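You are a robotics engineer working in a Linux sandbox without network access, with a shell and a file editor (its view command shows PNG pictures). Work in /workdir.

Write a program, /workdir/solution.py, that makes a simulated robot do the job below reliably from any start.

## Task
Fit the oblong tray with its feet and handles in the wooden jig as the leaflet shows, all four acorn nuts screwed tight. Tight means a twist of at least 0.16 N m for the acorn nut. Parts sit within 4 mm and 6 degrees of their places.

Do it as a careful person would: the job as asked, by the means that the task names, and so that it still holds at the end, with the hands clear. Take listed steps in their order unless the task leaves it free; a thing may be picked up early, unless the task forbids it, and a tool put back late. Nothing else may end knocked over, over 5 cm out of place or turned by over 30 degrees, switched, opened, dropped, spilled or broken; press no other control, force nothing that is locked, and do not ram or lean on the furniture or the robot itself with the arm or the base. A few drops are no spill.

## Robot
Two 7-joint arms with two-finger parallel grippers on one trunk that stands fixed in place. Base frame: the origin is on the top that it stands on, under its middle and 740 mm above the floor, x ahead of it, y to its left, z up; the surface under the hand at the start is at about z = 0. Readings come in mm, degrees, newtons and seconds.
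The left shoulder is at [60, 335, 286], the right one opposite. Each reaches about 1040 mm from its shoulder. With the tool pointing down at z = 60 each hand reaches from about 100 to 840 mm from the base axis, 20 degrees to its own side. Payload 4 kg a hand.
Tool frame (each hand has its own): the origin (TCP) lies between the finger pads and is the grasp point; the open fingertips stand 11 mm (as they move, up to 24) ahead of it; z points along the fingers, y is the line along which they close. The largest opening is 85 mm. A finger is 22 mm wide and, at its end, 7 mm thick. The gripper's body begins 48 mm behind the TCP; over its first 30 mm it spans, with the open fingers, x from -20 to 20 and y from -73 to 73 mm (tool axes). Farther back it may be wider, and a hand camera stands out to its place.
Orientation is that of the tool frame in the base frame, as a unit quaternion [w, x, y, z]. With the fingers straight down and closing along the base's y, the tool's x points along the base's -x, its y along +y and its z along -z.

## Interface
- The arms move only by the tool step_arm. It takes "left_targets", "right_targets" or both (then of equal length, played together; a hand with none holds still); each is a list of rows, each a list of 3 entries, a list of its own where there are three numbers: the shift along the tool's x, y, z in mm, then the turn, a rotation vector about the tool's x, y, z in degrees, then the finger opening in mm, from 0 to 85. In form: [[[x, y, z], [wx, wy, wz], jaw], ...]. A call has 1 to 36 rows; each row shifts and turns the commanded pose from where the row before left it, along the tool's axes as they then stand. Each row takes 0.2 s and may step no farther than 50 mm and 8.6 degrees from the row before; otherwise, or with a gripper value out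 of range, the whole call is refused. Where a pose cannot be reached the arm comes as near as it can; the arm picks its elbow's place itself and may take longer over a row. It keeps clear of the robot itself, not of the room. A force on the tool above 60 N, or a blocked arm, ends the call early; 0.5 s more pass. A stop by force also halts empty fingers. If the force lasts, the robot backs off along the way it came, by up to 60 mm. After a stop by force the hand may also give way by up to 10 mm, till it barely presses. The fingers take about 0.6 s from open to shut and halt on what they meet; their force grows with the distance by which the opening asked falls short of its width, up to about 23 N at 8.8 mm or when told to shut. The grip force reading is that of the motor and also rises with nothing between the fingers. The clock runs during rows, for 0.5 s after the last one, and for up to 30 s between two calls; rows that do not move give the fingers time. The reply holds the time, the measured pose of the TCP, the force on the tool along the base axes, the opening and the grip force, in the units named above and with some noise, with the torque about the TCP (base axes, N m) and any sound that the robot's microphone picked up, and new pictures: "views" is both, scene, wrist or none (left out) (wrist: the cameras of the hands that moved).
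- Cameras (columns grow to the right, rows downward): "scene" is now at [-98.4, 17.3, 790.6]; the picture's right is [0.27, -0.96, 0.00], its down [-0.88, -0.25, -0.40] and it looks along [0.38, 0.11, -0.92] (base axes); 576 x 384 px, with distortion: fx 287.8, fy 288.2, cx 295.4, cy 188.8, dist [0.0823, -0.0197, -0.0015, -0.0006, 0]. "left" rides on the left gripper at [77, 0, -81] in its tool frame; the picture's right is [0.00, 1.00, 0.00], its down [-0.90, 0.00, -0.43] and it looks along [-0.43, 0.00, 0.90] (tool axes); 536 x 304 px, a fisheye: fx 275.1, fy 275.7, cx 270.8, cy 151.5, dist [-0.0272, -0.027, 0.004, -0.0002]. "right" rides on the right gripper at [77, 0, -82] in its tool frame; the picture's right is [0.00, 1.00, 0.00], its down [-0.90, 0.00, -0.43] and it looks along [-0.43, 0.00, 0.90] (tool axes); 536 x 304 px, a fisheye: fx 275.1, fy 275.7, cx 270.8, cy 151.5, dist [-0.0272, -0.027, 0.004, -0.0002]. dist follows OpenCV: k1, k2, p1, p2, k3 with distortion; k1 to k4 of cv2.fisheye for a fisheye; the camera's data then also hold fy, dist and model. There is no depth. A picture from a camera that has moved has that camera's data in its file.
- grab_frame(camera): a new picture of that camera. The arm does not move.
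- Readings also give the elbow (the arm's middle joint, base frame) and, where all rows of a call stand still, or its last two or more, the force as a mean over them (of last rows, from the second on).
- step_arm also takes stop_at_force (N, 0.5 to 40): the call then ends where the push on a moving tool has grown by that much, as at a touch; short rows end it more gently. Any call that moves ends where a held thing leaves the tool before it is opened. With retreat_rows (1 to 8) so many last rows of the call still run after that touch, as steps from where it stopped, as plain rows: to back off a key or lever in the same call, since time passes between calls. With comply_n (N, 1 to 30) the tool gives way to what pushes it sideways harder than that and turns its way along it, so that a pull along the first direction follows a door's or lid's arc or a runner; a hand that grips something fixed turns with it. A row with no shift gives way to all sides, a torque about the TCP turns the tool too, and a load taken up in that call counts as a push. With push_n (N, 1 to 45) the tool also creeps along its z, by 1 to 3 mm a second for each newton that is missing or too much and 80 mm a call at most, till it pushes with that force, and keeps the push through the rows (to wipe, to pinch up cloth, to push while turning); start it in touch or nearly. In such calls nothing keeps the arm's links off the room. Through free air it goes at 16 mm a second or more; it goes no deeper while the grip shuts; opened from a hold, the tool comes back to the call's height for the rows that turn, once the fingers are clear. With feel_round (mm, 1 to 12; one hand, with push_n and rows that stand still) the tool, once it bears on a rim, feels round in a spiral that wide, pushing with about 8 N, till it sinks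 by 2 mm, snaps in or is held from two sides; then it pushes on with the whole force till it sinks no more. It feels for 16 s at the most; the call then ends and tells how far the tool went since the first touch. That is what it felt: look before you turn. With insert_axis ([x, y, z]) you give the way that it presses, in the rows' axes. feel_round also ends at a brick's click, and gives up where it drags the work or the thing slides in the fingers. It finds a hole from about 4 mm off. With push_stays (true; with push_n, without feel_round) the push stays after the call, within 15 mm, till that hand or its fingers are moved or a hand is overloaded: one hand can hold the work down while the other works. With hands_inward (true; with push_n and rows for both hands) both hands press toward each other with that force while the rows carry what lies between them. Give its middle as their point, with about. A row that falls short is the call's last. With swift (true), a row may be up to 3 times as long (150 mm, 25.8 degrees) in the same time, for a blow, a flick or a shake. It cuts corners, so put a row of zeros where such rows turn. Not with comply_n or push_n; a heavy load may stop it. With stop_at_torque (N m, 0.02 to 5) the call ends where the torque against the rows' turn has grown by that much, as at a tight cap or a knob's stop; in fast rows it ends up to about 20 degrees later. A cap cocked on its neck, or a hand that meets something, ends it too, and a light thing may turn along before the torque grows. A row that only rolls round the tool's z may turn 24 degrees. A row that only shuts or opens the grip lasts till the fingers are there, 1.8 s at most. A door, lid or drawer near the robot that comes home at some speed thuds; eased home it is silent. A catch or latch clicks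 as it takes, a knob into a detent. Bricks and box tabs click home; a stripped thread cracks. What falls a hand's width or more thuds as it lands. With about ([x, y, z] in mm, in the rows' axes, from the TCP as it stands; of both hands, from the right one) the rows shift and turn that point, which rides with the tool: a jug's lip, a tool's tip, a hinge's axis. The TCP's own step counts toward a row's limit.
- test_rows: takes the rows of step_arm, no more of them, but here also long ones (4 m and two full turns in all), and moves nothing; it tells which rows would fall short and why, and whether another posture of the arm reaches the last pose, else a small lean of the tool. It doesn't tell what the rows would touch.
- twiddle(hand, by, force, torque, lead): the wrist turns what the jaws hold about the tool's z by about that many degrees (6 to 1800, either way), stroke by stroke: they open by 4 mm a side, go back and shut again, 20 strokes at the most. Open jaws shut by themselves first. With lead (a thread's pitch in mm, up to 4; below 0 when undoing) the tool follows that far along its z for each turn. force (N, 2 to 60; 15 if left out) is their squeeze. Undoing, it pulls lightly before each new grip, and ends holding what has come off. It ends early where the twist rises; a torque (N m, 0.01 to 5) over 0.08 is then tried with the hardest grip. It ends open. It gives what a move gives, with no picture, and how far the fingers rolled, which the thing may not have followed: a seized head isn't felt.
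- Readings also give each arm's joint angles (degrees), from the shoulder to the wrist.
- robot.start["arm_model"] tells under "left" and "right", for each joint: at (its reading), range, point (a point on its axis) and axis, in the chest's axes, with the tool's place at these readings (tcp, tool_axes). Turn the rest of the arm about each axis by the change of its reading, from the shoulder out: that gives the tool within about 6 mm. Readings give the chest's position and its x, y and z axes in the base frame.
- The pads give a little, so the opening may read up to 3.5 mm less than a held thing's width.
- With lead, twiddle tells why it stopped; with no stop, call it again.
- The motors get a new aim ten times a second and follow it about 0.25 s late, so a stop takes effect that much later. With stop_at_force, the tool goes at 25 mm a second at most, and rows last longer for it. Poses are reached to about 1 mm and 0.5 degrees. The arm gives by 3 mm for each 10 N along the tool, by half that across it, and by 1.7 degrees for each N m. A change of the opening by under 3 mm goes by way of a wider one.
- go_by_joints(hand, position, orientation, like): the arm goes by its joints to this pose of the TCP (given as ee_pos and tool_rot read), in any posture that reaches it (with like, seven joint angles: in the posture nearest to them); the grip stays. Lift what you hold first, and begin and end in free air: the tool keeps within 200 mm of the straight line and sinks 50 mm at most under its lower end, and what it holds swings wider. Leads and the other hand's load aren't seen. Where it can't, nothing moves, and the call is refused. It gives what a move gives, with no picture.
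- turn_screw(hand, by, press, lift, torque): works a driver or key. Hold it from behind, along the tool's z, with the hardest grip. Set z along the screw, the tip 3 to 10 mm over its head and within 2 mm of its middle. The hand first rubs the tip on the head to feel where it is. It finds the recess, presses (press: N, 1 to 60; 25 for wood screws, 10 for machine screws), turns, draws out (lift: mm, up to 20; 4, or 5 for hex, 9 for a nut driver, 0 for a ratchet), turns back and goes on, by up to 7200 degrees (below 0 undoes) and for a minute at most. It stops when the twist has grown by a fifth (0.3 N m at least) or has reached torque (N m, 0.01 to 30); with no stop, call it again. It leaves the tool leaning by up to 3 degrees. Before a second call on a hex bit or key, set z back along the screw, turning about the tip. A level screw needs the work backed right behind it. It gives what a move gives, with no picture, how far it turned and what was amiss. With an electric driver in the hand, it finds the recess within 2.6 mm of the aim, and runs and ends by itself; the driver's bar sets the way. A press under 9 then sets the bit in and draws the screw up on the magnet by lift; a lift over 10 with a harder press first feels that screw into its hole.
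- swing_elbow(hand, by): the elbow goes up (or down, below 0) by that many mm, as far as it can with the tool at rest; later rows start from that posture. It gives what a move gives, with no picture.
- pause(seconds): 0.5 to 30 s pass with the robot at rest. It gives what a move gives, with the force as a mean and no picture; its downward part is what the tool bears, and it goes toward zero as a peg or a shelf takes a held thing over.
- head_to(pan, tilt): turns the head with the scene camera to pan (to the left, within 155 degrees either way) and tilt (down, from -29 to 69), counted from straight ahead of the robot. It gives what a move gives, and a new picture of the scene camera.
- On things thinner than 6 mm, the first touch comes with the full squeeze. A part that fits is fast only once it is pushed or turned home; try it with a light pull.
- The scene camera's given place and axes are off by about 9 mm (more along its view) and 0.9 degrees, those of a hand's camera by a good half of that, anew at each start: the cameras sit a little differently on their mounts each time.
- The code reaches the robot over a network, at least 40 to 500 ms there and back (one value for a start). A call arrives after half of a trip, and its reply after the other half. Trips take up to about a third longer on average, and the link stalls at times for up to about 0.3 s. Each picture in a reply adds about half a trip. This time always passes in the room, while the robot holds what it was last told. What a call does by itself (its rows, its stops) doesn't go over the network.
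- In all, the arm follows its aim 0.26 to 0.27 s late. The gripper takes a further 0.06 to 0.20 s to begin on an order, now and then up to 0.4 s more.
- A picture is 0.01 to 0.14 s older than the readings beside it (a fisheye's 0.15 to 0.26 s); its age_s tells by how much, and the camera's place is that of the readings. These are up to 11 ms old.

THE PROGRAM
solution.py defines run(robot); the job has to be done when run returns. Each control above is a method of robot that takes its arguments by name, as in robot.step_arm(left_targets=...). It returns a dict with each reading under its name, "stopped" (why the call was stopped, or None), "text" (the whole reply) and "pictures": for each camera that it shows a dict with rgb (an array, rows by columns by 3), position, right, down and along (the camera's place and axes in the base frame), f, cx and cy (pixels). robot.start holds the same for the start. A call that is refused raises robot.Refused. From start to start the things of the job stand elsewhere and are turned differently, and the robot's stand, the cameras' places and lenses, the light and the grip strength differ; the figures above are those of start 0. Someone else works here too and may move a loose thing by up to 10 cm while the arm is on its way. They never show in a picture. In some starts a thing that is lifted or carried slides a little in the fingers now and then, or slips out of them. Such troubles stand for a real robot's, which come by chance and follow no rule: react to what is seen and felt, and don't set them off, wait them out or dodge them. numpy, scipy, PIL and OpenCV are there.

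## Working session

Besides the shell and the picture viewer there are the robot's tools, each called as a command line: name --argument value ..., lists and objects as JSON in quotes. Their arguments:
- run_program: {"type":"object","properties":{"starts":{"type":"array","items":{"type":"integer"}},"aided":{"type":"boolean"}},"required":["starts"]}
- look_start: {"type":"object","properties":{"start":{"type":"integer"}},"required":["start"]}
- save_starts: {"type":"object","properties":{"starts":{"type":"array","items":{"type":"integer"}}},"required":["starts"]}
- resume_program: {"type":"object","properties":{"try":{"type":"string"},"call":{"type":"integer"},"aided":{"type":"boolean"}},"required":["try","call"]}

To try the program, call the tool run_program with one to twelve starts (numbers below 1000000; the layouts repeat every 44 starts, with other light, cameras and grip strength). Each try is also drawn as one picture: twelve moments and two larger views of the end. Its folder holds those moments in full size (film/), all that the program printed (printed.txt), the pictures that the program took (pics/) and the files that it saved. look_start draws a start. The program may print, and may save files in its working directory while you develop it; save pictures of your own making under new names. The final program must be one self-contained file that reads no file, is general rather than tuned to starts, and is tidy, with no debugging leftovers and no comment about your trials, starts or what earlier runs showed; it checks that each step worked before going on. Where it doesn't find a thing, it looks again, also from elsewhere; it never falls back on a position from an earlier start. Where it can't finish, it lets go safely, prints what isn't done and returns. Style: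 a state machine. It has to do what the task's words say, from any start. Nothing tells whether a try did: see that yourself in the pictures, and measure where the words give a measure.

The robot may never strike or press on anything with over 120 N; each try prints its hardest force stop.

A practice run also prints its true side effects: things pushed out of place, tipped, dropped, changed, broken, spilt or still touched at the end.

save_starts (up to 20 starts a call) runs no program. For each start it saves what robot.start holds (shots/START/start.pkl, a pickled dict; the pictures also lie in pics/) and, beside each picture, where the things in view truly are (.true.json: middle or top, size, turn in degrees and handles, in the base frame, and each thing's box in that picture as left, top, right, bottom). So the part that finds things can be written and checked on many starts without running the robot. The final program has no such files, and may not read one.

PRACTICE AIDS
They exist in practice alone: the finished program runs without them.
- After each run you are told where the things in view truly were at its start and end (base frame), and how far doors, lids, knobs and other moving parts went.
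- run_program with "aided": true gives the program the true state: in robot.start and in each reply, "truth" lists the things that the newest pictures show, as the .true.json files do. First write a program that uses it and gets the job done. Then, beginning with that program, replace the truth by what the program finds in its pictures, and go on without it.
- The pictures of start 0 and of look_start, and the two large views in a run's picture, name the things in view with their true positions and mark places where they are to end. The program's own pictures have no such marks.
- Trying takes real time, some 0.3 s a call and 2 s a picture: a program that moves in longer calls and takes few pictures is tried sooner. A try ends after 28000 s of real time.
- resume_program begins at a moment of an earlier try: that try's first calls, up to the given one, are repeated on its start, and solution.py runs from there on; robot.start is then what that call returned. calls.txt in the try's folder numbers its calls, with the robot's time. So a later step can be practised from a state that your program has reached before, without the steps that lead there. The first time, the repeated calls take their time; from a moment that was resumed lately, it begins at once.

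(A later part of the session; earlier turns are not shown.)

```bash
cd /workdir && cat src/k_spot.py
```

```text
# ---------------------------------------------------------------- spotting the small parts

WELL_SEEN = 0.55

# How each part can rest on a level surface: the slope of its axis, and the height of its origin.
RESTS = {'foot': ((0, 0), (90, 11.4)), 'nut': ((0, 0), (89, 11.6), (119, 19.2)), 'handle': ((0, 0), (95.5, 10.2))}
SLOPES = {'foot': (0, 35, 62, 90, 120), 'nut': (0, 45, 89, 119), 'handle': (0, 40, 70, 95.5, 120)}


def resting(kind, slope, height, yaw):
    """A part's pose on a level surface, with its middle over the origin."""
    pose = upright(0, 0, height, yaw) @ turn(y=slope)
    return shift(*carry(pose, middle(kind)) * (-1, -1, 0)) @ pose


def yaws_of(kind, slope):
    """Turns about the upright that are close enough together for a fit to start from."""
    if slope:
        return range(0, 360, {'foot': 24, 'nut': 45, 'handle': 12}[kind])
    return {'foot': (0, 30, 60), 'nut': (0,), 'handle': range(0, 180, 10)}[kind]


def outline_pixels(lens, kind, pose):
    pixels = lens.project(carry(pose, np.vstack(SHAPES[kind])))
    return np.split(pixels, np.cumsum([len(piece) for piece in SHAPES[kind]])[:-1])


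def paint(pieces, size):
    image = np.zeros(size, np.uint8)
    for pixels in pieces:
        cv2.fillConvexPoly(image, cv2.convexHull(np.round(pixels * 8).astype(np.int32)), 1, shift=3)
    return image


def shadow(lens, thing, margin):
    """The pixels that a thing covers, with a margin round them."""
    image = paint(outline_pixels(lens, thing.kind, thing.pose), (lens.height, lens.width))
    return cv2.dilate(image, np.ones((2 * margin + 1, 2 * margin + 1))) > 0


def evidence_of(view, bench):
    """For each pixel: 1 where it shows a loose part, -1 where it doesn't, 0 where the view can't tell."""
    lens, size = view.lens, view.clear.shape
    rays = lens.rays(np.stack(np.meshgrid(np.arange(1, size[1], 3), np.arange(1, size[0], 3)), -1))

    def hits(z):
        return place(lens.pose) + rays * ((z - lens.pose[2, 3]) / np.minimum(rays[..., 2:], -1e-3))

    def grown(mask):
        mask = cv2.dilate(mask.astype(np.uint8), np.ones((3, 3)))
        return cv2.resize(mask, size[::-1], interpolation=cv2.INTER_NEAREST) > 0

    blind = (plan_value(bench.top, hits(10)) < 8) | behind_leaflet(bench.leaflet, place(lens.pose), hits(0))
    on_jig = bench.over_jig(hits(0)) | bench.over_jig(hits(JIG_TOP))
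    on_tray = np.zeros_like(on_jig)
    for tray in bench.parts('tray'):
        floor, band, rim = (tray_radius(tray.pose, hits(tray.pose[2, 3] + z)) for z in (0, 12, 23))
        on_tray |= (floor < 0.93) | (rim < 1.03)
        blind |= ((band < 0.96) | (rim < 1.02)) & ((band > 0.93) | (rim > 0.97))     # the rim's band is of brass too
    plain = 2 * np.maximum(view.contrast('part'), view.likeness('speck') * (not lens.fisheye)) - 1
    strict = np.maximum(2 * view.likeness('bare brass') - 1, view.likeness('glare') - 1)
    evidence = np.where(grown(on_jig | on_tray), strict, plain) * (view.clear & ~grown(blind))
    for slot in bench.slots:
        if slot.filled and slot.kind != 'tray':
            evidence[shadow(lens, slot, 3) & ~grown(on_tray & (slot.kind == 'foot'))] = 0
    return evidence.astype(np.float32)


def unclaimed(evidence, lens, bench):
    """The evidence without that of the parts that are sure."""
    evidence = evidence.copy()
    for part in bench.small_parts():
        if part.sure:
            evidence[shadow(lens, part, 2)] = 0
    return evidence


def patches_of(evidence):
    return cv2.morphologyEx((evidence > 0).astype(np.uint8), cv2.MORPH_CLOSE, np.ones((3, 3)))


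def agreement(evidence, lens, kind, pose):
    """How much evidence a part's silhouette covers, and what share of it can be seen."""
    covered = evidence[paint(outline_pixels(lens, kind, pose), evidence.shape) > 0]
    area = max(len(covered), 1)
    return covered.sum() - 0.1 * np.count_nonzero(covered == 0), covered.sum() / area, np.count_nonzero(covered) / area


class Blob:
    """A patch of a view's evidence, at a scale at which silhouettes are quickly tried on it."""

    def __init__(self, view, evidence, mask):
        self.lens, self.centre = view.lens, vec(columns.mean(), rows.mean())
        self.zoom = 0.7 / view.sharpness(self.lens.on_level(self.centre, 15))
        self.corner = vec(columns.min(), rows.min()) - 100 / self.zoom
        self.size = (vec(np.ptp(columns), np.ptp(rows)) * self.zoom + 200).astype(int)
        own = np.where(cv2.dilate(mask.astype(np.uint8), np.ones((5, 5))) > 0, evidence, np.minimum(evidence, 0))
        self.patch = cv2.warpAffine(own, np.c_[np.eye(2), -self.corner] * self.zoom, tuple(self.size)) - 0.08

    def cover(self, kind, pose):
        """How much of the evidence a silhouette covers where it fits best, and the pixel of the part's middle there."""
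        pieces = [pixels * self.zoom for pixels in outline_pixels(self.lens, kind, pose)]
        low, high = np.vstack(pieces).min(0), np.vstack(pieces).max(0)
        template = paint([pixels - low for pixels in pieces], np.minimum(high - low + 2, self.size)[::-1].astype(int))
        _, gain, _, where = cv2.minMaxLoc(cv2.matchTemplate(self.patch, template.astype(np.float32), cv2.TM_CCORR))
        return gain, self.lens.project(carry(pose, middle(kind))) + self.corner + (where - low) / self.zoom


def guesses(blob, bench):
    """For each kind, standing and lying, the pose on a level surface whose silhouette covers most of a blob."""
    levels = {0.0, JIG_TOP, *(tray.pose[2, 3] + TRAY_FLOOR for tray in bench.parts('tray'))}
    for (kind, rests), level in itertools.product(RESTS.items(), levels):
        for rest in rests[:2]:
            poses = [resting(kind, *rest, yaw) for yaw in yaws_of(kind, rest[0])]
            height = level + carry(poses[0], middle(kind))[2]
            spot = blob.lens.on_level(blob.centre, height)
            if level in bench.level(spot + box((-12, 12), (-12, 12), (0,))):
                gain, pixel, pose = max(((*blob.cover(kind, shift(*spot[:2], level) @ pose), pose) for pose in poses),
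                                        key=lambda guess: guess[0])
                yield gain, kind, shift(*blob.lens.on_level(pixel, height)[:2], level) @ pose


def identify(view, bench, evidence, blob):
    """The part that explains most of a blob, or None; one that stands is the likelier.

    Its quality runs from about 0.2 for a glimpse to over 1 for a close look.
    """
    options = sorted(((gain * (1 if tilt_of(pose) < 45 else 0.8), kind, pose)
                      for gain, kind, pose in guesses(Blob(view, evidence, blob), bench)), key=lambda guess: -guess[0])
    best, most = None, 0
    for gain, kind, pose in options[:4]:
        if gain > max(40, 0.6 * options[0][0]):
            sharpness = view.sharpness(place(pose))
            found = fit(kind, pose, [view], FLAT * (1, 1, 1, 1, 1, 3), (2 + 3 * sharpness, 3, 2, 1.5))
            gain, purity, seen = agreement(evidence, view.lens, kind, found.pose)
            gain *= (1 + found.match) * (1 if tilt_of(pose) < 45 else 0.8)
            rests = abs(bench.level(carry(found.pose, middle(kind))) - underside(kind, pose)) < 5
            if gain > most and rests and purity > 0.4 * seen and found.match > 0.4:
                best, most = Thing(kind, found.pose, min(sharpness, 1.4) * found.match * seen * found.seen), gain
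    return best


def spot(view, bench, evidence, wanted):
    """The parts that the view shows where wanted(point) holds; brass that fits no shape is a faint hint."""
    evidence, open_blobs, sightings = evidence.copy(), patches_of(evidence), []
    for _ in range(30):
        count, labels, statistics, centres = cv2.connectedComponentsWithStats(open_blobs)
        points = view.lens.on_level(centres[1:], 15) if count > 1 else []
        areas = [area / view.sharpness(point) ** 2 * wanted(point) for area, point in zip(statistics[1:, 4], points)]
        if max(areas, default=0) < 110:
            break
        blob, point = labels == 1 + np.argmax(areas), points[np.argmax(areas)]
        sighting = identify(view, bench, evidence, blob)
        if sighting:
            sightings.append(sighting)
            explained = shadow(view.lens, sighting, 1)
            evidence[explained] = 0
            blob = explained if np.any(blob & explained) else blob
        elif view.lens.fisheye and max(areas) * view.likeness('bare brass')[blob].mean() > 90:
            level = float(bench.level(point))
            sightings.append(Thing('nut', shift(*view.lens.on_level(view.lens.project(point), level + 15)[:2], level)))
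        open_blobs[blob] = 0
        if sighting and view.lens.fisheye:
            open_blobs = cv2.morphologyEx(open_blobs, cv2.MORPH_OPEN, np.ones((2, 2)))
    return sightings


def overlap(one, other):
    """Whether two parts claim the same room."""
    first, second = (carry_balls(part.pose, part_balls(part.kind)) for part in (one, other))
    return np.min(cdist(first[:, :2], second[:, :2]) - first[:, 3:] - second[:, 3]) < -6


def notice(view, bench, wanted):
    """Brings the bench's small loose parts up to date with a view; once things may have fallen, it only gives hints."""
    evidence = evidence_of(view, bench)
    for hint in [part for part in bench.small_parts() if not part.sure and wanted(place(part.pose))]:
        _, purity, seen = agreement(evidence, view.lens, hint.kind, hint.pose)
        pixel = view.lens.project(hint.centre)
        if seen > 0.6 and purity < -0.5 * seen and np.all((pixel > 8) & (pixel < vec(*evidence.shape[::-1]) - 8)):
            bench.loose.remove(hint)
    for sighting in spot(view, bench, evidence if bench.untouched else unclaimed(evidence, view.lens, bench), wanted):
        rivals = [part for part in bench.small_parts() if overlap(part, sighting)]
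        if all(sighting.quality > min(0.7, part.quality) and (bench.untouched or not part.sure) for part in rivals):
            kept = min(rivals, key=lambda part: apart(part.pose, sighting.pose), default=sighting)
            kept.kind, kept.pose, kept.quality = sighting.kind, sighting.pose, sighting.quality
            kept.sure = bench.untouched and kept.quality >= WELL_SEEN and not kept.astray
            bench.loose = [part for part in bench.loose if part not in rivals] + [kept]


# ---------------------------------------------------------------- making out a part from several sides

def blob_near(view, evidence, point):
    """The largest blob of evidence round a point, or None."""
    _, labels, statistics, centres = cv2.connectedComponentsWithStats(patches_of(evidence))
    scale = view.sharpness(point)
    distances = np.linalg.norm(centres - view.lens.project(point), axis=1) / scale
    areas = statistics[:, 4] / scale ** 2 * ramp(distances, 60, 15)
    areas[0] = 0
    return Blob(view, evidence, labels == areas.argmax()) if areas.max() > 80 else None


def crossing(blobs, pixels, near):
    """The point that comes nearest to the rays through a pixel of each blob's view."""
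    rays = [blob.lens.rays(pixel) for blob, pixel in zip(blobs, pixels)]
    normals = [np.eye(3) - np.outer(ray, ray) for ray in rays]
    pulls = [normal @ place(blob.lens.pose) for normal, blob in zip(normals, blobs)]
    return np.linalg.solve(sum(normals) + 1e-3 * np.eye(3), sum(pulls) + 1e-3 * near)


def rough_poses(blobs, point):
    """The kinds and poses whose silhouettes cover most of the blobs."""
    centre, options = crossing(blobs, [blob.centre for blob in blobs], point), []
    for kind, slopes in SLOPES.items():
        for slope, yaw in ((slope, yaw) for slope in slopes for yaw in yaws_of(kind, slope)):
            pose = turn(z=yaw) @ turn(y=slope) @ shift(*-middle(kind))
            gains, pixels = zip(*[blob.cover(kind, shift(*centre) @ pose) for blob in blobs])
            options.append((sum(gains), kind, shift(*crossing(blobs, pixels, point)) @ pose))
    options.sort(key=lambda option: -option[0])
    return [(kind, pose) for gain, kind, pose in options[:12] if gain >= 0.85 * options[0][0]]


def at_rest(views, bench, kind, found):
    """A fitted pose, brought flat onto the surface under it if it stands on the table or the views allow that."""
    centre, axis = carry(found.pose, middle(kind)), found.pose[:3, 2]
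    slope, height = min(RESTS[kind], key=lambda rest: abs(rest[0] - tilt_of(found.pose)))
    yaw = np.degrees(np.arctan2(axis[1], axis[0])) if slope else yaw_of(found.pose)
    pose = shift(*centre[:2], float(bench.level(centre))) @ resting(kind, slope, height, yaw)
    sinks = abs(carry(pose, middle(kind))[2] - centre[2])
    if abs(slope - tilt_of(found.pose)) < (22 if kind == 'nut' else 12) and sinks < 4.5:
        flat = fit(kind, pose, views, FLAT, (3, 2, 1.5))
        if flat.match > found.match - 0.12 or not Thing(kind, pose).astray:
            return flat.pose
    return found.pose


def examine(views, bench, point):
    """The small part near a point, however it lies; None if the views show none."""
    evidences = [unclaimed(evidence_of(view, bench), view.lens, bench) for view in views]
    blobs = [blob for blob in map(blob_near, views, evidences, itertools.repeat(point)) if blob]
    best, most = None, 0
    for kind, pose in rough_poses(blobs, point) if len(blobs) > 1 else []:
        found = fit(kind, pose, views, (5, 5, 5, 15, 15, 15), (5, 3, 2, 1.5, 1.5))
        gains, purities, _ = zip(*[agreement(evidence, view.lens, kind, found.pose)
                                   for evidence, view in zip(evidences, views)])
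        gain = sum(gain / view.sharpness(point) ** 2 for gain, view in zip(gains, views)) * (found.snug + 0.3)
        likely = found.match > 0.55 and np.mean(purities) > 0.15 and -5 < underside(kind, found.pose) < CLUTTER
        if likely and gain > most:
            best, most = (kind, found), gain
    return best and Thing(best[0], at_rest(views, bench, *best), best[1].match)


def examine_tray(views, pose):
    """The tray, which lies about at that pose, on the table or on top of something; None if the views don't show it."""
    starts = [pose]
    for view in views:
        found, eye = search(view, 'tray', cells_near(place(pose), 170)), place(view.lens.pose)
        starts += [shift(*(eye - place(found.pose)) * z / eye[2]) @ found.pose for z in (0, 25, 50) if found]
    found = max((fit('tray', start, views, (20, 20, 20, 6, 6, 6), (24, 16, 10, 6, 4, 3, 2, 1.5)) for start in starts),
                key=lambda found: found.match)
    pose = found.pose
    if abs(pose[2, 3]) < 6 and tilt_of(pose) < 3:
        pose = fit('tray', upright(*place(pose)[:2], 0, yaw_of(pose)), views, FLAT, (8, 5, 3, 2, 1.5)).pose
    return Thing('tray', pose, found.match) if found.match > 0.45 else None


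def relocate(view, part):
    """The pose of a part that should be where it was last seen; None if the view shows that it isn't there."""
    if part.kind == 'tray':
        found = fit('tray', part.pose, [view], FLAT, (24, 16, 10, 6, 4, 3, 2, 1.5))
        distance, angle = gap(found.pose, part.pose)
        return part.pose if found.match > 0.35 and distance < 10 and angle < 4 else None
    if part.astray:
        found = fit(part.kind, part.pose, [view], (2, 2, 2, 3, 3, 3))
        return part.pose if found.match > 0.5 and gap(found.pose, part.pose)[0] < 5 or found.seen < 0.2 else None
    starts = [shift(x, y) @ part.pose @ turn(z=yaw) for x, y in ((0, 0), (3, 0), (-3, 0), (0, 3), (0, -3))
              for yaw in ((0, 30, -30) if part.kind == 'foot' else (0,))]
    found = max((fit(part.kind, start, [view], FLAT * (1, 1, 1, 1, 1, 3), (7, 4, 2, 1.5)) for start in starts),
                key=lambda found: found.snug)
    if found.seen < 0.2:
        return part.pose
    pose = found.pose if part.kind != 'nut' else upright(*place(found.pose), yaw_of(part.pose))
    return pose if found.match > 0.6 else None
```

```bash
cd /workdir && cat src/j_grasp.py src/l_motion.py
```

```text
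# ---------------------------------------------------------------- ways to hold the parts

TIP = 24.2      # how far the nearly closed fingertips stand ahead of the TCP
PAD = 11.0      # half a pad's width
HOVER = 60.0    # how far back the hand stops to look before it grips
FIRST_TURN = 48.0       # given to a nut before the fingers first let go of it
STROKE_OPENING = 31


def pinch(frame, pitch, across, back):
    """The tool pose that closes along the frame's y on the frame's origin, `back` from the fingertips."""
    return frame @ turn(y=pitch) @ DOWN @ shift(-across, 0, back - TIP)


def pinch_down_to(frame, pitch, depth, across=0.0):
    """A pinch whose lowest corner lies `depth` under the frame's origin."""
    sin, cos = np.sin(np.radians(pitch)), np.cos(np.radians(pitch))
    across -= 5 * sin
    return pinch(frame, pitch, across, (depth - PAD * abs(sin) - across * sin) / cos)


@dataclass
class Holds:
    """The ways to hold a part: tool poses in its frame, and how poor each is."""
    tools: np.ndarray
    costs: np.ndarray
    width: float        # what the opening reads with the part held
    opening: float      # before the grip
    release: float      # after it


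@lru_cache(maxsize=None)
def holds_of(kind, fallen=False):
    pitches = (0, 10, -10, 20, -20, 30, -30, 40, -40, 50, -50)
    if fallen:
        height, across, back, sizes = {'foot': (22, 3.5, 6.5, (22.5, 42, 40)), 'nut': (17, 3.5, 6.5, (23.5, 42, 40)),
                                       'handle': (31, 7, 4, (47, 66, 64))}[kind]
        ways = [(pinch(upright(0, 0, height, yaw), sign * pitch, sign * across * (pitch < 60), back),
                 abs(pitch - 45) / 15)
                for yaw in range(0, 360, 180 if kind == 'handle' else 15)
                for pitch in (35, 45, 55, 72, 90) for sign in (1, -1)]
    elif kind == 'tray':
        sizes = (3.5, 14, 14)
        ways = [(pinch_down_to(turn(z=side) @ shift(x, -87.7, 6.3) @ turn(x=33) @ upright(0, 0, 11, yaw), pitch, 11),
                 (pitch / 25) ** 2 + (x / 16) ** 2)
                for side in (0, 180) for yaw in (0, 180) for x in (0, 12, -12, 24, -24) for pitch in pitches]
    elif kind == 'handle':
        sizes = (12, 36, 26)
        ways = [(pinch(upright(0, 0, 44.5, yaw), pitch, 0, TIP - 2), (pitch / 35) ** 2)
                for yaw in (90, 270) for pitch in pitches + (60, -60)]
    else:
        height, depth, sizes = {'foot': (22, 13, (22.5, 38, 36)), 'nut': (13, 10, (23.5, 38, 32))}[kind]
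        ways = [(pinch_down_to(upright(0, 0, height, yaw), pitch, depth, across), (pitch / 25) ** 2 + (across / 6) ** 2)
                for yaw in range(0, 360, 15) for pitch in pitches
                for across in ((0, 5, -5) if abs(pitch) < 15 else (0,))]
    return Holds(*map(np.array, zip(*ways)), *sizes)


def makeshift_holds(part):
    """Holds that will only do for getting a small part out of a corner: across it from any side, and end to end."""
    height, width, length = {'foot': (22, 22.5, 47), 'nut': (12, 23.5, 29), 'handle': (31, 47, 50)}[part.kind]
    across = [upright(0, 0, height, yaw) for yaw in range(0, 360, 180 if part.kind == 'handle' else 15)]
    endwise = [shift(z=length / 2) @ turn(x=angle) for angle in (90, -90)]
    for frames, size in ((across, width), (endwise, length)):
        choices = list(itertools.product(frames, range(-180, 180, 15), (0, 3.5, -3.5, 7, -7), (2.5, 4, 7)))
        tools = np.array([pinch(*choice) for choice in choices])
        costs = np.array([(side / 7) ** 2 + (4 / back) ** 2 for _, _, side, back in choices])
        corners = box((-PAD, PAD), (-size / 2 - 12, size / 2 + 12), (TIP,))
        heights = (part.pose @ tools)[:, 2] @ np.c_[corners, np.ones(4)].T - underside(part.kind, part.pose)
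        clear = (heights.min(1) > 1.2) & (tools[:, 2, 2] < 0.72)
        yield Holds(tools[clear], costs[clear], size, size + 11, size + 11)


def stops_round(tools, back, up):
    """For each tool pose: itself, drawn back along the fingers, and lifted."""
    return np.stack([tools, tools @ shift(z=-back / 2), tools @ shift(z=-back), shift(z=up) @ tools], 1)


def turned_about(pivot, angle):
    """A turn about the upright through a pose, clockwise as seen from above."""
    return shift(*place(pivot)) @ turn(z=-angle) @ shift(*-place(pivot))


def equivalents(kind, pose):
    return np.array([pose @ turn(z=yaw) for yaw in range(0, 360, SYMMETRY[kind])])


def as_it_lies(kind, pose):
    """A part's pose, turned as it is, on the table with its middle over the origin."""
    return shift(*-carry(pose, middle(kind))[:2], -underside(kind, pose)) @ pose


@dataclass
class Transfer:
    """A way for one arm to take a part to a goal."""
    cost: float
    skew: float         # the share of the cost that is due to a poor hold
    side: str
    holds: Holds
    grasp: np.ndarray   # the tool's pose in the part's frame
    goal: np.ndarray


def place_costs(space, places, release, twist_about=None):
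    stops = stops_round(places, 40, 25)
    if twist_about is not None:
        twisted = [turned_about(twist_about, share * FIRST_TURN) @ stops[:, :1] for share in (0.5, 1)]
        stops = np.concatenate([stops, *twisted], 1)
    return space.cost(stops, hand_balls(release))


def transfers(space, part, holds, goals, tool, twist, tried):
    """The best ways for the space's arm, with its tool at `tool`, to take the part to a goal and maybe twist it there.

    It shuns the tool poses that have been tried before.
    """
    picks = part.pose @ holds.tools
    costs = np.where(picks[:, 2, 2] < -0.45, holds.costs + 4 * np.abs(picks[:, 2, 1]), np.inf)
    upper = np.isfinite(costs)
    if upper.any():
        stops = stops_round(picks[upper], HOVER, 15)
        costs[upper] += (swing(picks[upper], tool) + space.cost(stops, hand_balls(round(holds.opening)))
                         + space.blindness(stops[:, :3], part.centre).sum(1))
    for before in tried:
        costs += 3 * ((np.linalg.norm(picks[:, :3, 3] - place(before), axis=1) < 20) & (swing(picks, before) < 0.06))
    order, found = np.argsort(costs)[:np.count_nonzero(np.isfinite(costs))], []
    for batch in (order[first:first + 24] for first in range(0, len(order), 24)):
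        places = (goals[:, None] @ holds.tools[batch]).reshape(-1, 4, 4)
        extra = place_costs(space, places, round(holds.release), goals[0] if twist else None)
        turns = posture(space.side, places)[0] - np.tile(posture(space.side, picks[batch])[0], (len(goals), 1))
        extra += np.abs(turns).max(1) / (100 if part.kind == 'tray' else 700)
        totals = costs[batch] + extra.reshape(len(goals), -1)
        found += [Transfer(total.min(), holds.costs[n], space.side, holds, holds.tools[n], goals[total.argmin()])
                  for n, total in zip(batch, totals.T) if np.isfinite(total.min())]
        if len(found) >= 30:
            break
    return found


@dataclass
class Stroke:
    """A way to turn a nut beside its handle: the tool rolls to and fro about a pose that closes across the handle."""
    tool: np.ndarray
    first: int
    last: int
    cost: float = 0.0

    def at(self, roll):
        return self.tool @ turn(z=roll)

    def roll_of(self, tool):
        return yaw_of(inverse(self.tool) @ tool)

    def rows(self, start, end):
        """The poses from one roll to another; the first, which hardly moves, gives the fingers time."""
        return [self.at(roll) for roll in np.linspace(start, end, int(np.ceil(abs(end - start) / 23.9)) + 1)]


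def strokes(space, nut, tool):
    """The strokes that the space's arm, with its tool at `tool`, has room for."""
    found = []
    outward = stance_of(space.side, nut @ DOWN)[0]
    rolls = ((-47, 47), (-47, 0), (0, 47), (-23, 23))
    for lean, across, (first, last) in itertools.product((0, 3, 6), (90, 270), rolls):
        leaning = turn(z=outward) @ turn(y=-lean) @ turn(z=yaw_of(nut) - outward + across)
        stroke = Stroke(shift(*carry(nut, (0, 0, 13))) @ leaning @ DOWN @ shift(z=-16), first, last)
        along = np.array([stroke.at(roll) for roll in np.linspace(first, last, 9)])
        stops = np.concatenate([along, along[[0, -1]] @ shift(z=-40)])
        stroke.cost = (space.cost(stops[None], hand_balls(STROKE_OPENING))[0] + swing(along[:1], tool)[0]
                       + lean + 94 / (last - first))
        found.append(stroke)
    return [stroke for stroke in found if np.isfinite(stroke.cost)]


# ---------------------------------------------------------------- getting about the bench

class Motion:
    """Moves the arms about the bench without touching anything; an idle arm waits at its resting place."""

    def __init__(self, rig, bench):
        self.rig, self.bench = rig, bench
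        self.looks = []     # the target and the line of sight of each visit
        self.tried = []     # the tool poses at which a hand has gone for a part

    def space(self, arm, without=(), as_it_is=False):
        other = self.rig.other(arm)
        if as_it_is or other.load:
            balls = [carry_balls(other.tool, tool_balls(other.width, other.load)), other.links()]
        else:
            balls = [carry_balls(other.home, hand_balls(OPEN)),
                     link_balls(other.side, posture(other.side, other.home)[1], wrist_of(other.home))]
        return Space(arm.side, self.bench.blocks(without), np.vstack([TRUNK, np.vstack(balls) + (0, 0, 0, 20)]))

    def travel(self, arm, end, jaw=None):
        jaw = arm.jaw if jaw is None else jaw
        for may_swing in (not arm.load, True):
            if may_swing:
                arm.raise_elbow()
            ways = self.space(arm, as_it_is=True).ways(arm.joints, arm.aim, end, max(jaw, arm.width), arm.load)
            way = next((way for way, _ in itertools.islice(ways, 4) if arm.manages(way)), None)
            if way:
                stop = arm.play(way, [jaw] * len(way))
                if stop:
                    raise Mishap(f'the {arm.side} arm was stopped on its way: {stop}')
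                return
        raise NoWay(f'the {arm.side} arm finds no way to {place(end).round()}')

    def allows(self, arm, poses):
        """Whether the arm can follow the poses without its elbow touching anything."""
        poses = np.array([arm.aim, *poses])
        return self.space(arm).bears(poses, trace(arm.side, arm.joints, poses)[0]) and arm.manages(list(poses[1:]))

    def rest(self, arm):
        if not arm.resting and not arm.load:
            try:
                self.travel(arm, arm.home)
            except NoWay:
                arm.unwind()

    def go(self, arm, end, jaw=None):
        self.rest(self.rig.other(arm))
        self.travel(arm, end, jaw)

    def visit(self, target, distances=(230, 290, 360), arms=None, yaws=range(0, 360, 30)):
        """A view of the target from a free hand's camera.

        If it can, it looks from another side than before, and toward the wall, so that no lamp glares on the metal.
        """
        options = []
        for arm in arms or [arm for arm in self.rig.arms if not arm.load]:
            tools, costs = viewpoints(target, distances, yaws)
            eyes, balls = (tools @ CAMERA)[:, :3, 3], tool_balls(max(arm.jaw, arm.width))
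            costs += self.space(arm).cost(tools[:, None], balls + (0, 0, 0, 8))
            costs += swing(tools, arm.aim) + 0.4 * arm.resting
            costs += 2 * ramp(unit(target - eyes) @ self.bench.wall[:3, 1], 0.3, -0.2)
            for before, sight in self.looks[-24:]:
                if np.linalg.norm(before - target) < 40:
                    costs += 2 * ramp(unit(target - eyes) @ sight, 0.75, 1)
            options += [(cost, arm, tool, eye) for cost, tool, eye in zip(costs, tools, eyes)
                        if np.isfinite(cost) and not behind_leaflet(self.bench.leaflet, eye, target)
                        and lowest(tool, balls) > CLUTTER]
        for _, arm, tool, eye in sorted(options, key=lambda option: option[0])[:12]:
            try:
                self.go(arm, tool)
            except NoWay:
                continue
            self.looks.append((target, unit(target - eye)))
            return self.rig.look(arm.side)
        raise NoWay(f'no hand can look at {target.round()}')

    def rehearse(self, arm, part, transfer):
        """Whether the arm can get through a whole transfer."""
        self.rest(self.rig.other(arm))
        holds = transfer.holds
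        pick, put = part.pose @ transfer.grasp, transfer.goal @ transfer.grasp
        load = Load(part.kind, inverse(transfer.grasp), holds.width)
        hover, lifted, over = pick @ shift(z=-HOVER), shift(z=12) @ pick, shift(z=25) @ put
        there, joints = next(self.space(arm).ways(arm.joints, arm.aim, hover, holds.opening), (None, None))
        if not there:
            return False
        joints = trace(arm.side, joints, np.array([pick, lifted]))[1]
        onward, _ = next(self.space(arm, [part]).ways(joints, lifted, over, holds.width, load), (None, None))
        return bool(onward) and arm.manages([*there, pick, *onward, put])

    def plan(self, part, families, goals, twist=False, most_skew=np.inf):
        """A rehearsed transfer of the part to one of the goals, with a hold of one of the families, or None."""
        options = []
        for arm in self.rig.arms if len(goals) else ():
            space = self.space(arm, [part])
            ways = [transfers(space, part, holds, goals, arm.aim, twist, self.tried) for holds in families]
            ways = sorted((way for way in itertools.chain(*ways) if way.skew <= most_skew), key=lambda way: way.cost)
            if ways:
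                options.append((ways[0].cost + 0.4 * arm.resting, arm, ways))
        for _, arm, ways in sorted(options, key=lambda option: option[0]):
            failed = []
            arm.raise_elbow()
            for transfer in ways:
                if len(failed) < 10 and all(gap(transfer.grasp, grasp)[1] > 17 for grasp in failed):
                    if self.rehearse(arm, part, transfer):
                        return transfer
                    failed.append(transfer.grasp)
        return None

    def free_places(self, kind, near, without=()):
        """Poses on clear table, within easy reach of both arms if there are any such, for setting a part down."""
        points = FLOOR_PLAN[::4, ::4].reshape(-1, 2)
        reach = np.array([np.linalg.norm(points - shoulder[:2], axis=1) for shoulder in SHOULDER.values()])
        scores = np.abs(reach - 500).max(0) + 0.2 * np.linalg.norm(points - near[:2], axis=1)
        ahead = (plan_value(self.bench.top, points) > 90) & (points[:, 0] > 180)
        poses = np.array([upright(*point, 0, yaw) for point in points[ahead][np.argsort(scores[ahead])][:400]
                          for yaw in range(0, 360, 45)])
        x, y, radius = {'tray': (55, 0, 130), 'handle': (0, 30, 70)}.get(kind, (0, 0, 65))
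        balls = carry_balls(poses, np.array([(x, y, 15, radius), (-x, -y, 15, radius)]))
        space = self.space(self.rig.arms[0], without)
        clear = ((space.to_blocks(balls, space.frames[:, 2, 3] > 0).min(-1) > 0)
                 & (plan_value(self.bench.top, balls) > radius) & (tray_radius(self.bench.jig, balls[..., :3], 95) > 1))
        chosen = []
        for pose in poses[clear.all(1)]:
            if len(chosen) < 32 and not any(0 < apart(pose, other) < 70 for other in chosen):
                chosen.append(pose)
        return np.array(chosen).reshape(-1, 4, 4)
```

```bash
cd /workdir && cat src/i_arm.py; cat tmp/v5.py; cat dev/load.py; cat tmp/lg.sh; cat build.py
```

```text
# ---------------------------------------------------------------- moving the arms

class Mishap(Exception):
    """A step that didn't work out; its text says why."""


class NoWay(Mishap):
    """An arm can't get somewhere; it hasn't set out."""


def line(start, end, step, turn_step=7.6):
    """Poses on the straight way to the end, at most `step` and `turn_step` apart."""
    distance, angle = gap(start, end)
    count = int(np.ceil(max(distance / step, angle / turn_step, 1e-3)))
    twist = twist_between(start, end)
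    return [nudged(start, twist * (n + 1) / count) for n in range(count)]


def rows_of(start, poses, jaws):
    rows = []
    for before, after, jaw in zip([start, *poses], poses, jaws):
        twist = twist_between(np.eye(4), inverse(before) @ after).round(4)
        rows.append([twist[:3].tolist(), twist[3:].tolist(), float(jaw)])
    return rows


class Arm:
    """One arm: `aim` is where it settles for what it was last told, `load` the part in its fingers."""

    def __init__(self, rig, side):
        self.rig, self.side = rig, side
        self.aim, self.jaw, self.load = self.tool, min(self.width, OPEN), None
        self.samples = 0
        self.home = shift(300, 305 * OUTWARD[side], 830) @ turn(y=-35) @ turn(z=180) @ DOWN @ shift(z=HAND)

    def read(self, name):
        return self.rig.reading[f'{self.side}_{name}']

    @property
    def tool(self):
        w, *xyz = self.read('tool_rot')
        pose = shift(*self.read('ee_pos'))
        pose[:3, :3] = Rotation.from_quat([*xyz, w]).as_matrix()
        return pose

    @property
    def width(self):
        return float(np.clip(self.read('gripper_width'), 0, OPEN))

    @property
    def joints(self):
        return vec(*self.read('joint angles'))

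    @property
    def resting(self):
        return gap(self.aim, self.home)[0] < 30

    @property
    def holding(self):
        return self.load is not None and self.width > max(0.35 * self.load.width, self.load.width - 12)

    def links(self):
        return link_balls(self.side, vec(*self.read('elbow')), wrist_of(self.tool))

    def resume(self):
        """Takes up the measured pose as the aim, after a call that didn't end where it was told."""
        self.aim, self.samples = self.tool, 0

    def play(self, poses, jaws=None, **options):
        """Runs through the poses, a row each; returns why it stopped early, or None."""
        jaws = [self.jaw] * len(poses) if jaws is None else jaws
        for first in range(0, len(poses), 36):
            chunk = poses[first:first + 36]
            rows = rows_of(self.aim, chunk, jaws[first:])
            reply = self.rig.call('step_arm', **{f'{self.side}_targets': rows}, **options)
            distance, angle = gap(self.aim, chunk[-1])
            self.aim, self.jaw = chunk[-1], rows[-1][2]
            short = any('out of reach' in key for key in reply)
            if reply['stopped'] or short or 'push_n' in options:
                self.resume()
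                if self.load and not self.holding:
                    raise Mishap(f'the {self.load.kind} has slipped out of the fingers')
                return reply['stopped'] or ('out of reach' if short else None)
            if 'stop_at_torque' in options:
                return None
            self.samples = 1 if distance > 45 or angle > 15 else min(self.samples + 1, 3)
        self.aim = nudged(self.aim, twist_between(self.aim, self.tool) / self.samples)
        return None

    def glide(self, end, step=20.0, **options):
        return self.play(line(self.aim, end, step, min(7.6, step / 2)), **options)

    def move(self, end, step=20.0, **options):
        """A glide that has to get to its end."""
        stop = self.glide(end, step, **options)
        if stop:
            raise Mishap(f'the {self.side} arm was stopped: {stop}')

    def grip(self, jaw):
        self.rig.call('step_arm', **{f'{self.side}_targets': rows_of(self.aim, [self.aim], [jaw])})
        self.jaw = jaw

    def manages(self, poses):
        """Whether the robot itself expects to follow these poses."""
        poses = poses[::-1][::(len(poses) - 1) // 36 + 1][::-1]
        reply = self.rig.call('test_rows', **{f'{self.side}_targets': rows_of(self.aim, poses, [self.jaw] * 36)})
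        return not any('fall short' in key for key in reply)

    def raise_elbow(self):
        """Brings the elbow back to the top of its swing, where the plans expect it."""
        best = posture(self.side, self.tool)[1]
        if np.linalg.norm(best - self.read('elbow')) > 60:
            self.rig.call('swing_elbow', hand=self.side, by=float(best[2] - self.read('elbow')[2]))

    def unwind(self):
        """From any posture in free air: up, and by the joints to the resting place."""
        stance = stance_of(self.side, self.tool)
        self.glide(tools_at(self.side, np.array([[*stance[:2], max(stance[2], 380), *stance[3:]]]))[0], 35)
        x, y, z, w = Rotation.from_matrix(self.home[:3, :3]).as_quat().tolist()
        self.rig.call('go_by_joints', hand=self.side, position=place(self.home).tolist(), orientation=[w, x, y, z],
                      like=posture(self.side, self.home)[0].tolist())
        self.resume()


class Rig:
    """The link to the robot: its latest readings, its arms and its cameras."""

    def __init__(self, robot):
        self.robot, self.reading = robot, dict(robot.start)
        self.arms = [Arm(self, side) for side in SIDES]
        self.cameras = {name: Camera(table_colour(picture)) for name, picture in robot.start['pictures'].items()}

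    def call(self, control, **arguments):
        try:
            reply = getattr(self.robot, control)(**arguments)
        except self.robot.Refused as refusal:
            raise Mishap(f'{control} was refused: {refusal}') from refusal
        self.reading.update(reply)
        return reply

    def other(self, arm):
        return self.arms[arm is self.arms[0]]

    def view_of(self, name, picture):
        balls, blocks = [TRUNK], []
        for arm in self.arms:
            balls.append(arm.links())
            if arm.side == name:
                blocks = [carry(arm.tool, corners) for corners in finger_blocks(arm.width)]
            else:
                balls.append(carry_balls(arm.tool, hand_balls(round(arm.width))))
        return View(picture, self.cameras[name], np.vstack(balls), blocks)

    def look(self, name):
        """A new view from that camera, once the arms have come to rest."""
        self.call('pause', seconds=0.7)
        return self.view_of(name, self.call('grab_frame', camera=name)['pictures'][name])
exec(open('dev/load.py').read())
import re,sys,glob
def cases():
    out=[]
    for D in sorted(glob.glob('/workdir/runs/03[0-9]_start*')):
        name=D.split('/')[-1]; seen=Counter()
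        for l in open(D+'/log.txt'):
            m=re.match(r" *examine L(\[.*?\]) at \[(.*?)\] -> (\w+)(.*)",l)
            if m:
                ns=eval(m[1]); p=vec(*map(float,m[2].split())); key=(len(ns),*np.round(p[:2]/40))
                if 't0.0' in m[4] and ' 0.0 y' in m[4]: continue
                seen[key]+=1
                if seen[key]<=3 and sum(seen.values())<40: out.append((name,ns,p,m[3]))
    return out
C=cases(); part=int(sys.argv[1]); tally=Counter()
for name,ns,p,old in C[part::2]:
    V=[look(name,n) for n in ns]; b=V[0].bench
    if not V[0].truth: continue
    T=[t for v in V for t in v.truth if KIND.get(t['name']) in RESTS]
    known=[q for q in b.parts() if q.kind!='tray' and getattr(q,'sure',True)]
    T=[t for t in T if not any(q.kind==KIND[t['name']] and np.linalg.norm(carry(q.pose,middle(q.kind))-t['centre'])<6 for q in known)]
    near=min(T,key=lambda t:np.linalg.norm((vec(*t['centre'])-p)[:2]),default=None); d=np.linalg.norm((vec(*near['centre'])-p)[:2]) if near else 999
    t0=time.time(); R=examine(V,b,p); t1=time.time()-t0
    if R:
        t=min(T,key=lambda t:np.linalg.norm(vec(*t['centre'])-R.centre),default=None)
        ok=t and KIND[t['name']]==R.kind and np.linalg.norm(vec(*t['centre'])-R.centre)<5 and abs(tilt_of(R.pose)-t.get('tilt',0))<14
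        res='right' if ok else 'WRONG'
    else: res='MISSED' if d<35 else 'none'
    tally[len(ns),res]+=1
    if res in('WRONG','MISSED'): print(name,ns,p,res,'old',old,R and f'{R.kind} {R.centre.round()} t{tilt_of(R.pose):.0f} m{R.quality:.2f}',near and (near['name'],near['centre'],near.get('tilt')),f'{t1:.1f}s',flush=True)
print(sorted(tally.items()))
import glob as _g, sys as _s, pickle, json, time
_s.path.insert(0,'/workdir/tmp')
from mont import mont
for _f in sorted(_g.glob('/workdir/src/[a-z]_*.py')): exec(compile(open(_f).read(),_f,'exec'))
np.set_printoptions(precision=2,suppress=True,linewidth=200)
def start(s): return pickle.load(open(f'/workdir/shots/{s}/start.pkl','rb'))
def snap(r,n):
    d=pickle.load(open(_g.glob(f'/workdir/runs/{r:03d}*/snap_{n:03d}_*')[0],'rb')); return d
def truth(s):
    out=[]
    for c in('scene','left','right'):
        for t in json.load(open(f'/workdir/shots/{s}/pics/000_{c}.true.json'))['things']:
            if not any(t['name']==o['name'] and np.allclose(t['centre'],o['centre'],atol=3) for o in out): out.append(t)
    return out
def tool_of(r,side):
    q=r[side+'_tool_rot']; T=shift(*r[side+'_ee_pos']); T[:3,:3]=Rotation.from_quat([*q[1:],q[0]]).as_matrix(); return T
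MOUNT0={'left':vec(3.54,-12.16,-10.15,-0.49,-0.5,0.04),'right':vec(-0.75,-0.72,0.02,-0.27,0,-0.26),'scene':vec(1.96,-0.7,8,-0.26,0.17,0.1)}
_cams={}
def cams(s):
    if s not in _cams:
        st=start(s); _cams[s]={c:Camera(table_colour(st['pictures'][c]),MOUNT0[c].copy() if s==0 else np.zeros(6)) for c in('scene','left','right')}
    return _cams[s]
def mkview(pic,r,name,cam):
    B=[TRUNK]; blocks=[]
    for side in SIDES:
        T=tool_of(r,side); w=min(85,max(0,r[side+'_gripper_width']))
        if side==name: blocks=[carry(T,b) for b in finger_blocks(w)]
        else: B.append(carry_balls(T,hand_balls(round(w))))
        B.append(link_balls(side,vec(*r[side+'_elbow']),wrist_of(T)))
    return View(pic,cam,np.vstack(B),blocks)
def startview(s,name):
    st=start(s); return mkview(st['pictures'][name],st,name,cams(s)[name])
def snapview(r,n):
    d=snap(r,n); p=d['pic']
    name='scene' if p['model']!='fisheye' else min(SIDES,key=lambda s:np.linalg.norm(vec(*d['last'][s+'_ee_pos'])-p['position']))
    v=mkview(p,d['last'],name,cams(0)[name]); v.tool=tool_of(d['last'],name) if name!='scene' else None; v.truth=d.get('truth'); v.last=d['last']
    return v
def draw(view,items,k=2,crop=None,reach=1.5):
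    im=cv2.resize((255*np.clip(view.picture['rgb']/255.,0,1)**0.75).astype(np.uint8)[...,::-1],None,fx=k,fy=k,interpolation=cv2.INTER_CUBIC)
    for kind,pose in items:
        P,_=edge_points(kind,pose,view.lens)
        for u in view.lens.project(carry(pose,P)): cv2.circle(im,tuple(np.round((u+.5)*k-.5).astype(int)),1 if k>3 else 0,(255,0,0),-1)
        if reach:
            for u in Edges(view,kind,pose,reach).pixels: cv2.circle(im,tuple(np.round((u+.5)*k-.5).astype(int)),1 if k>3 else 0,(0,255,0),-1)
    if crop:
        c=view.lens.project(carry(items[0][1],middle(items[0][0])))*k
        im=cv2.getRectSubPix(im,crop,(float(round(c[0])),float(round(c[1]))))
    return im
def tpose(t):
    """true pose of an upright thing"""
    return upright(*t['centre'][:2],t['foot_top_z'][0],t['yaw'])
KIND={'tray foot':'foot','oblong tray':'tray','tray handle':'handle','acorn nut':'nut','leaflet':'leaflet'}
def ps(P): return f"{place(P).round(2)} yaw {yaw_of(P):.2f} tilt {tilt_of(P):.2f}"
def home(side): return shift(300, 305 * OUTWARD[side], 830) @ turn(y=-35) @ turn(z=180) @ DOWN @ shift(z=HAND)
def parked(side):
    T=home(side); return np.vstack([carry_balls(T,hand_balls(40)),link_balls(side,posture(side,T)[1],wrist_of(T))])
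def truebench(s,L=None):
    L=L or pickle.load(open('/workdir/dev/layouts.pkl','rb')); l=L[s]; T=truth(s)
    tray=[tpose(t) for t in T if 'oblong' in t['name']][0]
    lf=[tpose(t) for t in T if 'leaflet' in t['name']][0]
    jig=l.get('cjig')
    if jig is None: jig=shift(*(place(tray)-place(l['tray']))*(0.8,0.8,0))@l['jig']
    b=Bench(l['top'],jig,lf,l.get('cwall',l['wall']@shift(y=10)))
    b.loose=[Thing(KIND[t['name']],tpose(t),1.0,True) for t in T if KIND.get(t['name']) in SEAT_HEIGHT]; b.slots=slots_of(jig)
    return b
import zlib
def look(run,n,final_mount=True):
    D=sorted(_g.glob(f'/workdir/runs/{run}*'),key=len)[0]; d=pickle.loads(zlib.decompress(open(f'{D}/look_{n:03d}.pkl','rb').read()))
    d['pic']['rgb']=cv2.imdecode(d['pic']['rgb'],1); mount=d['mount']
    if final_mount and not mount.any():
        st=sorted(_g.glob(f'{D}/state_*'))
        if st: mount=state(st[0])['cameras'][d['name']].mount
    v=mkview(d['pic'],d['last'],d['name'],Camera(d['wood'],mount)); v.d=d; v.truth=d['truth']; v.number=n
    if d['name']!='scene': v.tool=tool_of(d['last'],d['name'])
    if d['bench']:
        B=d['bench']; v.bench=Bench(B['top'].astype(float),B['jig'],B['leaflet'],B['wall'],[Thing(*p) for p in B['loose']],slots_of(B['jig']))
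        for s,f in zip(v.bench.slots,B['filled']): s.filled=f
        v.bench.untouched=B.get('untouched',False)
    return v
class _U(pickle.Unpickler):
    def persistent_load(self,n): return globals()[n]
def state(f):
    import io; return _U(io.BytesIO(zlib.decompress(open(f,'rb').read()))).load()
#!/bin/bash
# lg.sh RUN FROM TO : log lines between sim times
awk -v a=$2 -v b=$3 '/^\[[0-9]+s/{t=substr($1,2)+0} t>=a && t<=b' /workdir/runs/$1/log.txt | sed -E "s/, 'hardest press[^}]*so far': '[0-9]+ N'//; s/, 'stops so far': [0-9]+//" | grep -v "^ *#[0-9]* [a-z_]* {'\(hardest press of base, trunk or arm so far': '[0-9]* N'\|stops so far': [0-9]*\)}$" | grep -v "swing {" | cut -c1-${4:-250}
"""build.py final | dev [extra python] | resume RUNDIR CALL [extra python]"""
import glob, sys, base64, shutil, time, os
src = ''.join(open(f).read() for f in sorted(glob.glob('/workdir/src/[a-z]_*.py')))
mode = sys.argv[1]
if mode != 'final':
    src += open('/workdir/dev/wrap.py').read()
    extra = sys.argv[2:]
    if mode == 'resume':
        f = sorted(glob.glob(f'/workdir/runs/{extra[0]}/state_{int(extra[1]):04d}_*'), key=os.path.getmtime)[0]; print(f)
        src += f"\n_RESUME = {base64.b64encode(open(f,'rb').read())!r}\n_RESUME_CALL = {int(extra[1])}\n"; extra = extra[2:]
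    for e in extra: src += '\n' + (open(e).read() if e.endswith('.py') else e) + '\n'
compile(src, 'solution.py', 'exec'); open('/workdir/solution.py', 'w').write(src)
shutil.copytree('/workdir/src', f'/workdir/bak/src_{time.strftime("%d_%H%M%S")}')
print(len(src.splitlines()), 'lines')
```

```bash
cd /workdir && bash tmp/lg.sh 033_start56 640 700 220 | head -70; echo ------; bash tmp/lg.sh 033_start60 590 640 220 | head -60
```

```text
[642s #325 cpu52] carry
[646s #327 cpu52] seat
      HELD foot  err[-1.1 -0.5 -0.0 y1.0 T0 z34] w 22.7 22.7
      lowered: off goal [-0.8 -0.2  6.2  0.1  0.3  0. ] F[-0.4, -0.8, -0.4] w22.7 touch
      lowered: off goal [-0.3 -0.8 -0.4 -0.3 -0.4  0. ] F[1.0, 0.3, -0.2] w22.7 touch
[664s #335 cpu52] release
      fit shows L57 foot (380.5 -102.2 11.0 y90.4 t0.0) m0.68 s1.00 d[-1.  -0.5  0.   0.   0.   0.4] err[-1.5 -0.2 -0.5 y0.4 T0 z11]
[670s #339 cpu52] choose
[670s #339 cpu52] inspect
      fit shows L58 foot (277.7 102.2 11.0 y90.0 t0.0) m0.80 s1.00 d[ 0.3 -0.   0.   0.   0.  -0. ] err[-0.3 0.2 -0.5 y0.0 T0 z11]
      fit shows L58 foot (382.4 101.6 11.0 y90.5 t0.0) m0.82 s1.00 d[ 1.  -0.7  0.   0.   0.   0.5] err[0.4 -0.4 -0.5 y0.5 T0 z11]
      fit shows L58 foot (277.4 -103.9 11.0 y89.6 t0.0) m0.67 s0.98 d[-0.1 -2.2  0.   0.   0.  -0.4] err[-0.6 -1.9 -0.5 y-1.4 T0 z11]
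      fit shows L58 foot (382.0 -103.2 11.0 y90.1 t0.0) m0.55 s1.00 d[ 0.4 -1.5  0.   0.   0.   0. ] err[-0.0 -1.2 -0.5 y0.1 T0 z11]
      spot L58 
[676s #343 cpu52] choose
HARNESS rescue handle (473.0 -68.5 0.0 y49.8 t0.0) w47 cost 0.6 z [-0.2 -0.2 -1. ] goal (464.0 -392.0 1.7 y4.8 t0.0)
[676s #344 cpu54] approach
      relocate L59 handle was err[1.0 -0.5 -0.7 y-0.2 T0 z0] -> (471.7 -67.4 0.0 y49.8 t0.0) err[-0.3 0.6 -0.7 y-0.2 T0 z0]
[686s #348 cpu54] grasp
the fingers have missed the handle
[695s #352 cpu54] recover
[700s #354 cpu54] choose
[700s #354 cpu54] take_stock
[700s #354 cpu54] study
      fit at_rest L60 handle (471.3 -67.0 0.0 y49.9 t0.0) m0.81 s1.00 d[ 0.2  0.3  0.   0.   0.  -0.1] err[-0.7 -0.0 -0.7 y-0.1 T0 z0]
      examine L[60, 61] at [472. -67.  24.] -> handle (471.3 -67.0 0.0 y49.9 t0.0) q0.87 err[-0.7 -0.0 -0.7 y-0.1 T0 z0]
      spot L60 nut q0.58 (444 -347 0) err[-0.9 1.9 -0.5 y-0.0 T0 z0]
      spot L61 
------
[598s #366 cpu39] carry
HARNESS drop handle at (417.7 149.0 113.8 y75.8 t0.4) row 13/16 width 0.0
the handle has slipped out of the fingers
[608s #371 cpu39] recover
[608s #371 cpu39] choose
[608s #371 cpu39] take_stock
[608s #371 cpu39] study
      examine L[65, 66] at [417. 149.  70.] -> handle (419.5 150.7 55.7 y75.6 t10.8) q0.70 err[-0.1 0.9 -1.4 y-0.4 T10 z46]
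      spot L65 
      spot L66 
[616s #379 cpu40] take_stock
      stock nut (598.6 -206.9 0.0 y0.1 t0.0) q0.62 sure
      stock nut (353.8 -271.9 0.0 y-1.2 t0.0) q0.58 sure
      stock nut (407.4 -173.8 0.0 y1.5 t0.0) q0.80 sure
      stock nut (111.2 -51.6 0.0 y-6.0 t0.0) q1.04 sure
      stock handle (349.4 -399.3 0.0 y24.7 t0.0) q0.67 sure
      stock handle (419.5 150.7 55.7 y75.6 t10.8) q1.00 sure
[616s #379 cpu40] choose
[616s #379 cpu40] inspect
      fit shows L67 tray (380.7 100.3 43.0 y90.0 t0.0) m0.95 s0.82 d[ 0.9 -0.9  0.   0.   0.   0. ] err[0.7 1.3 -0.4 y0.0 T0 z43]
      spot L67 
[622s #383 cpu40] choose
HARNESS rescue handle (419.5 150.7 55.7 y75.6 t10.8) w47 cost 1.2 z [ 0.2 -0.  -1. ] goal (531.1 -139.3 11.3 y30.6 t10.8)
[622s #384 cpu42] approach
      fit relocate L68 handle (420.2 150.3 55.2 y76.0 t10.4) m0.53 s1.00 d[ 0.7 -0.5 -0.5 -0.2  0.4  0.4] err[0.8 0.4 -1.9 y0.0 T10 z46]
      relocate L68 handle was err[-0.1 0.9 -1.4 y-0.4 T10 z46] -> (419.5 150.7 55.7 y75.6 t10.8) err[-0.1 0.9 -1.4 y-0.4 T10 z46]
[630s #388 cpu42] grasp
the fingers have missed the handle
[638s #392 cpu42] recover
```

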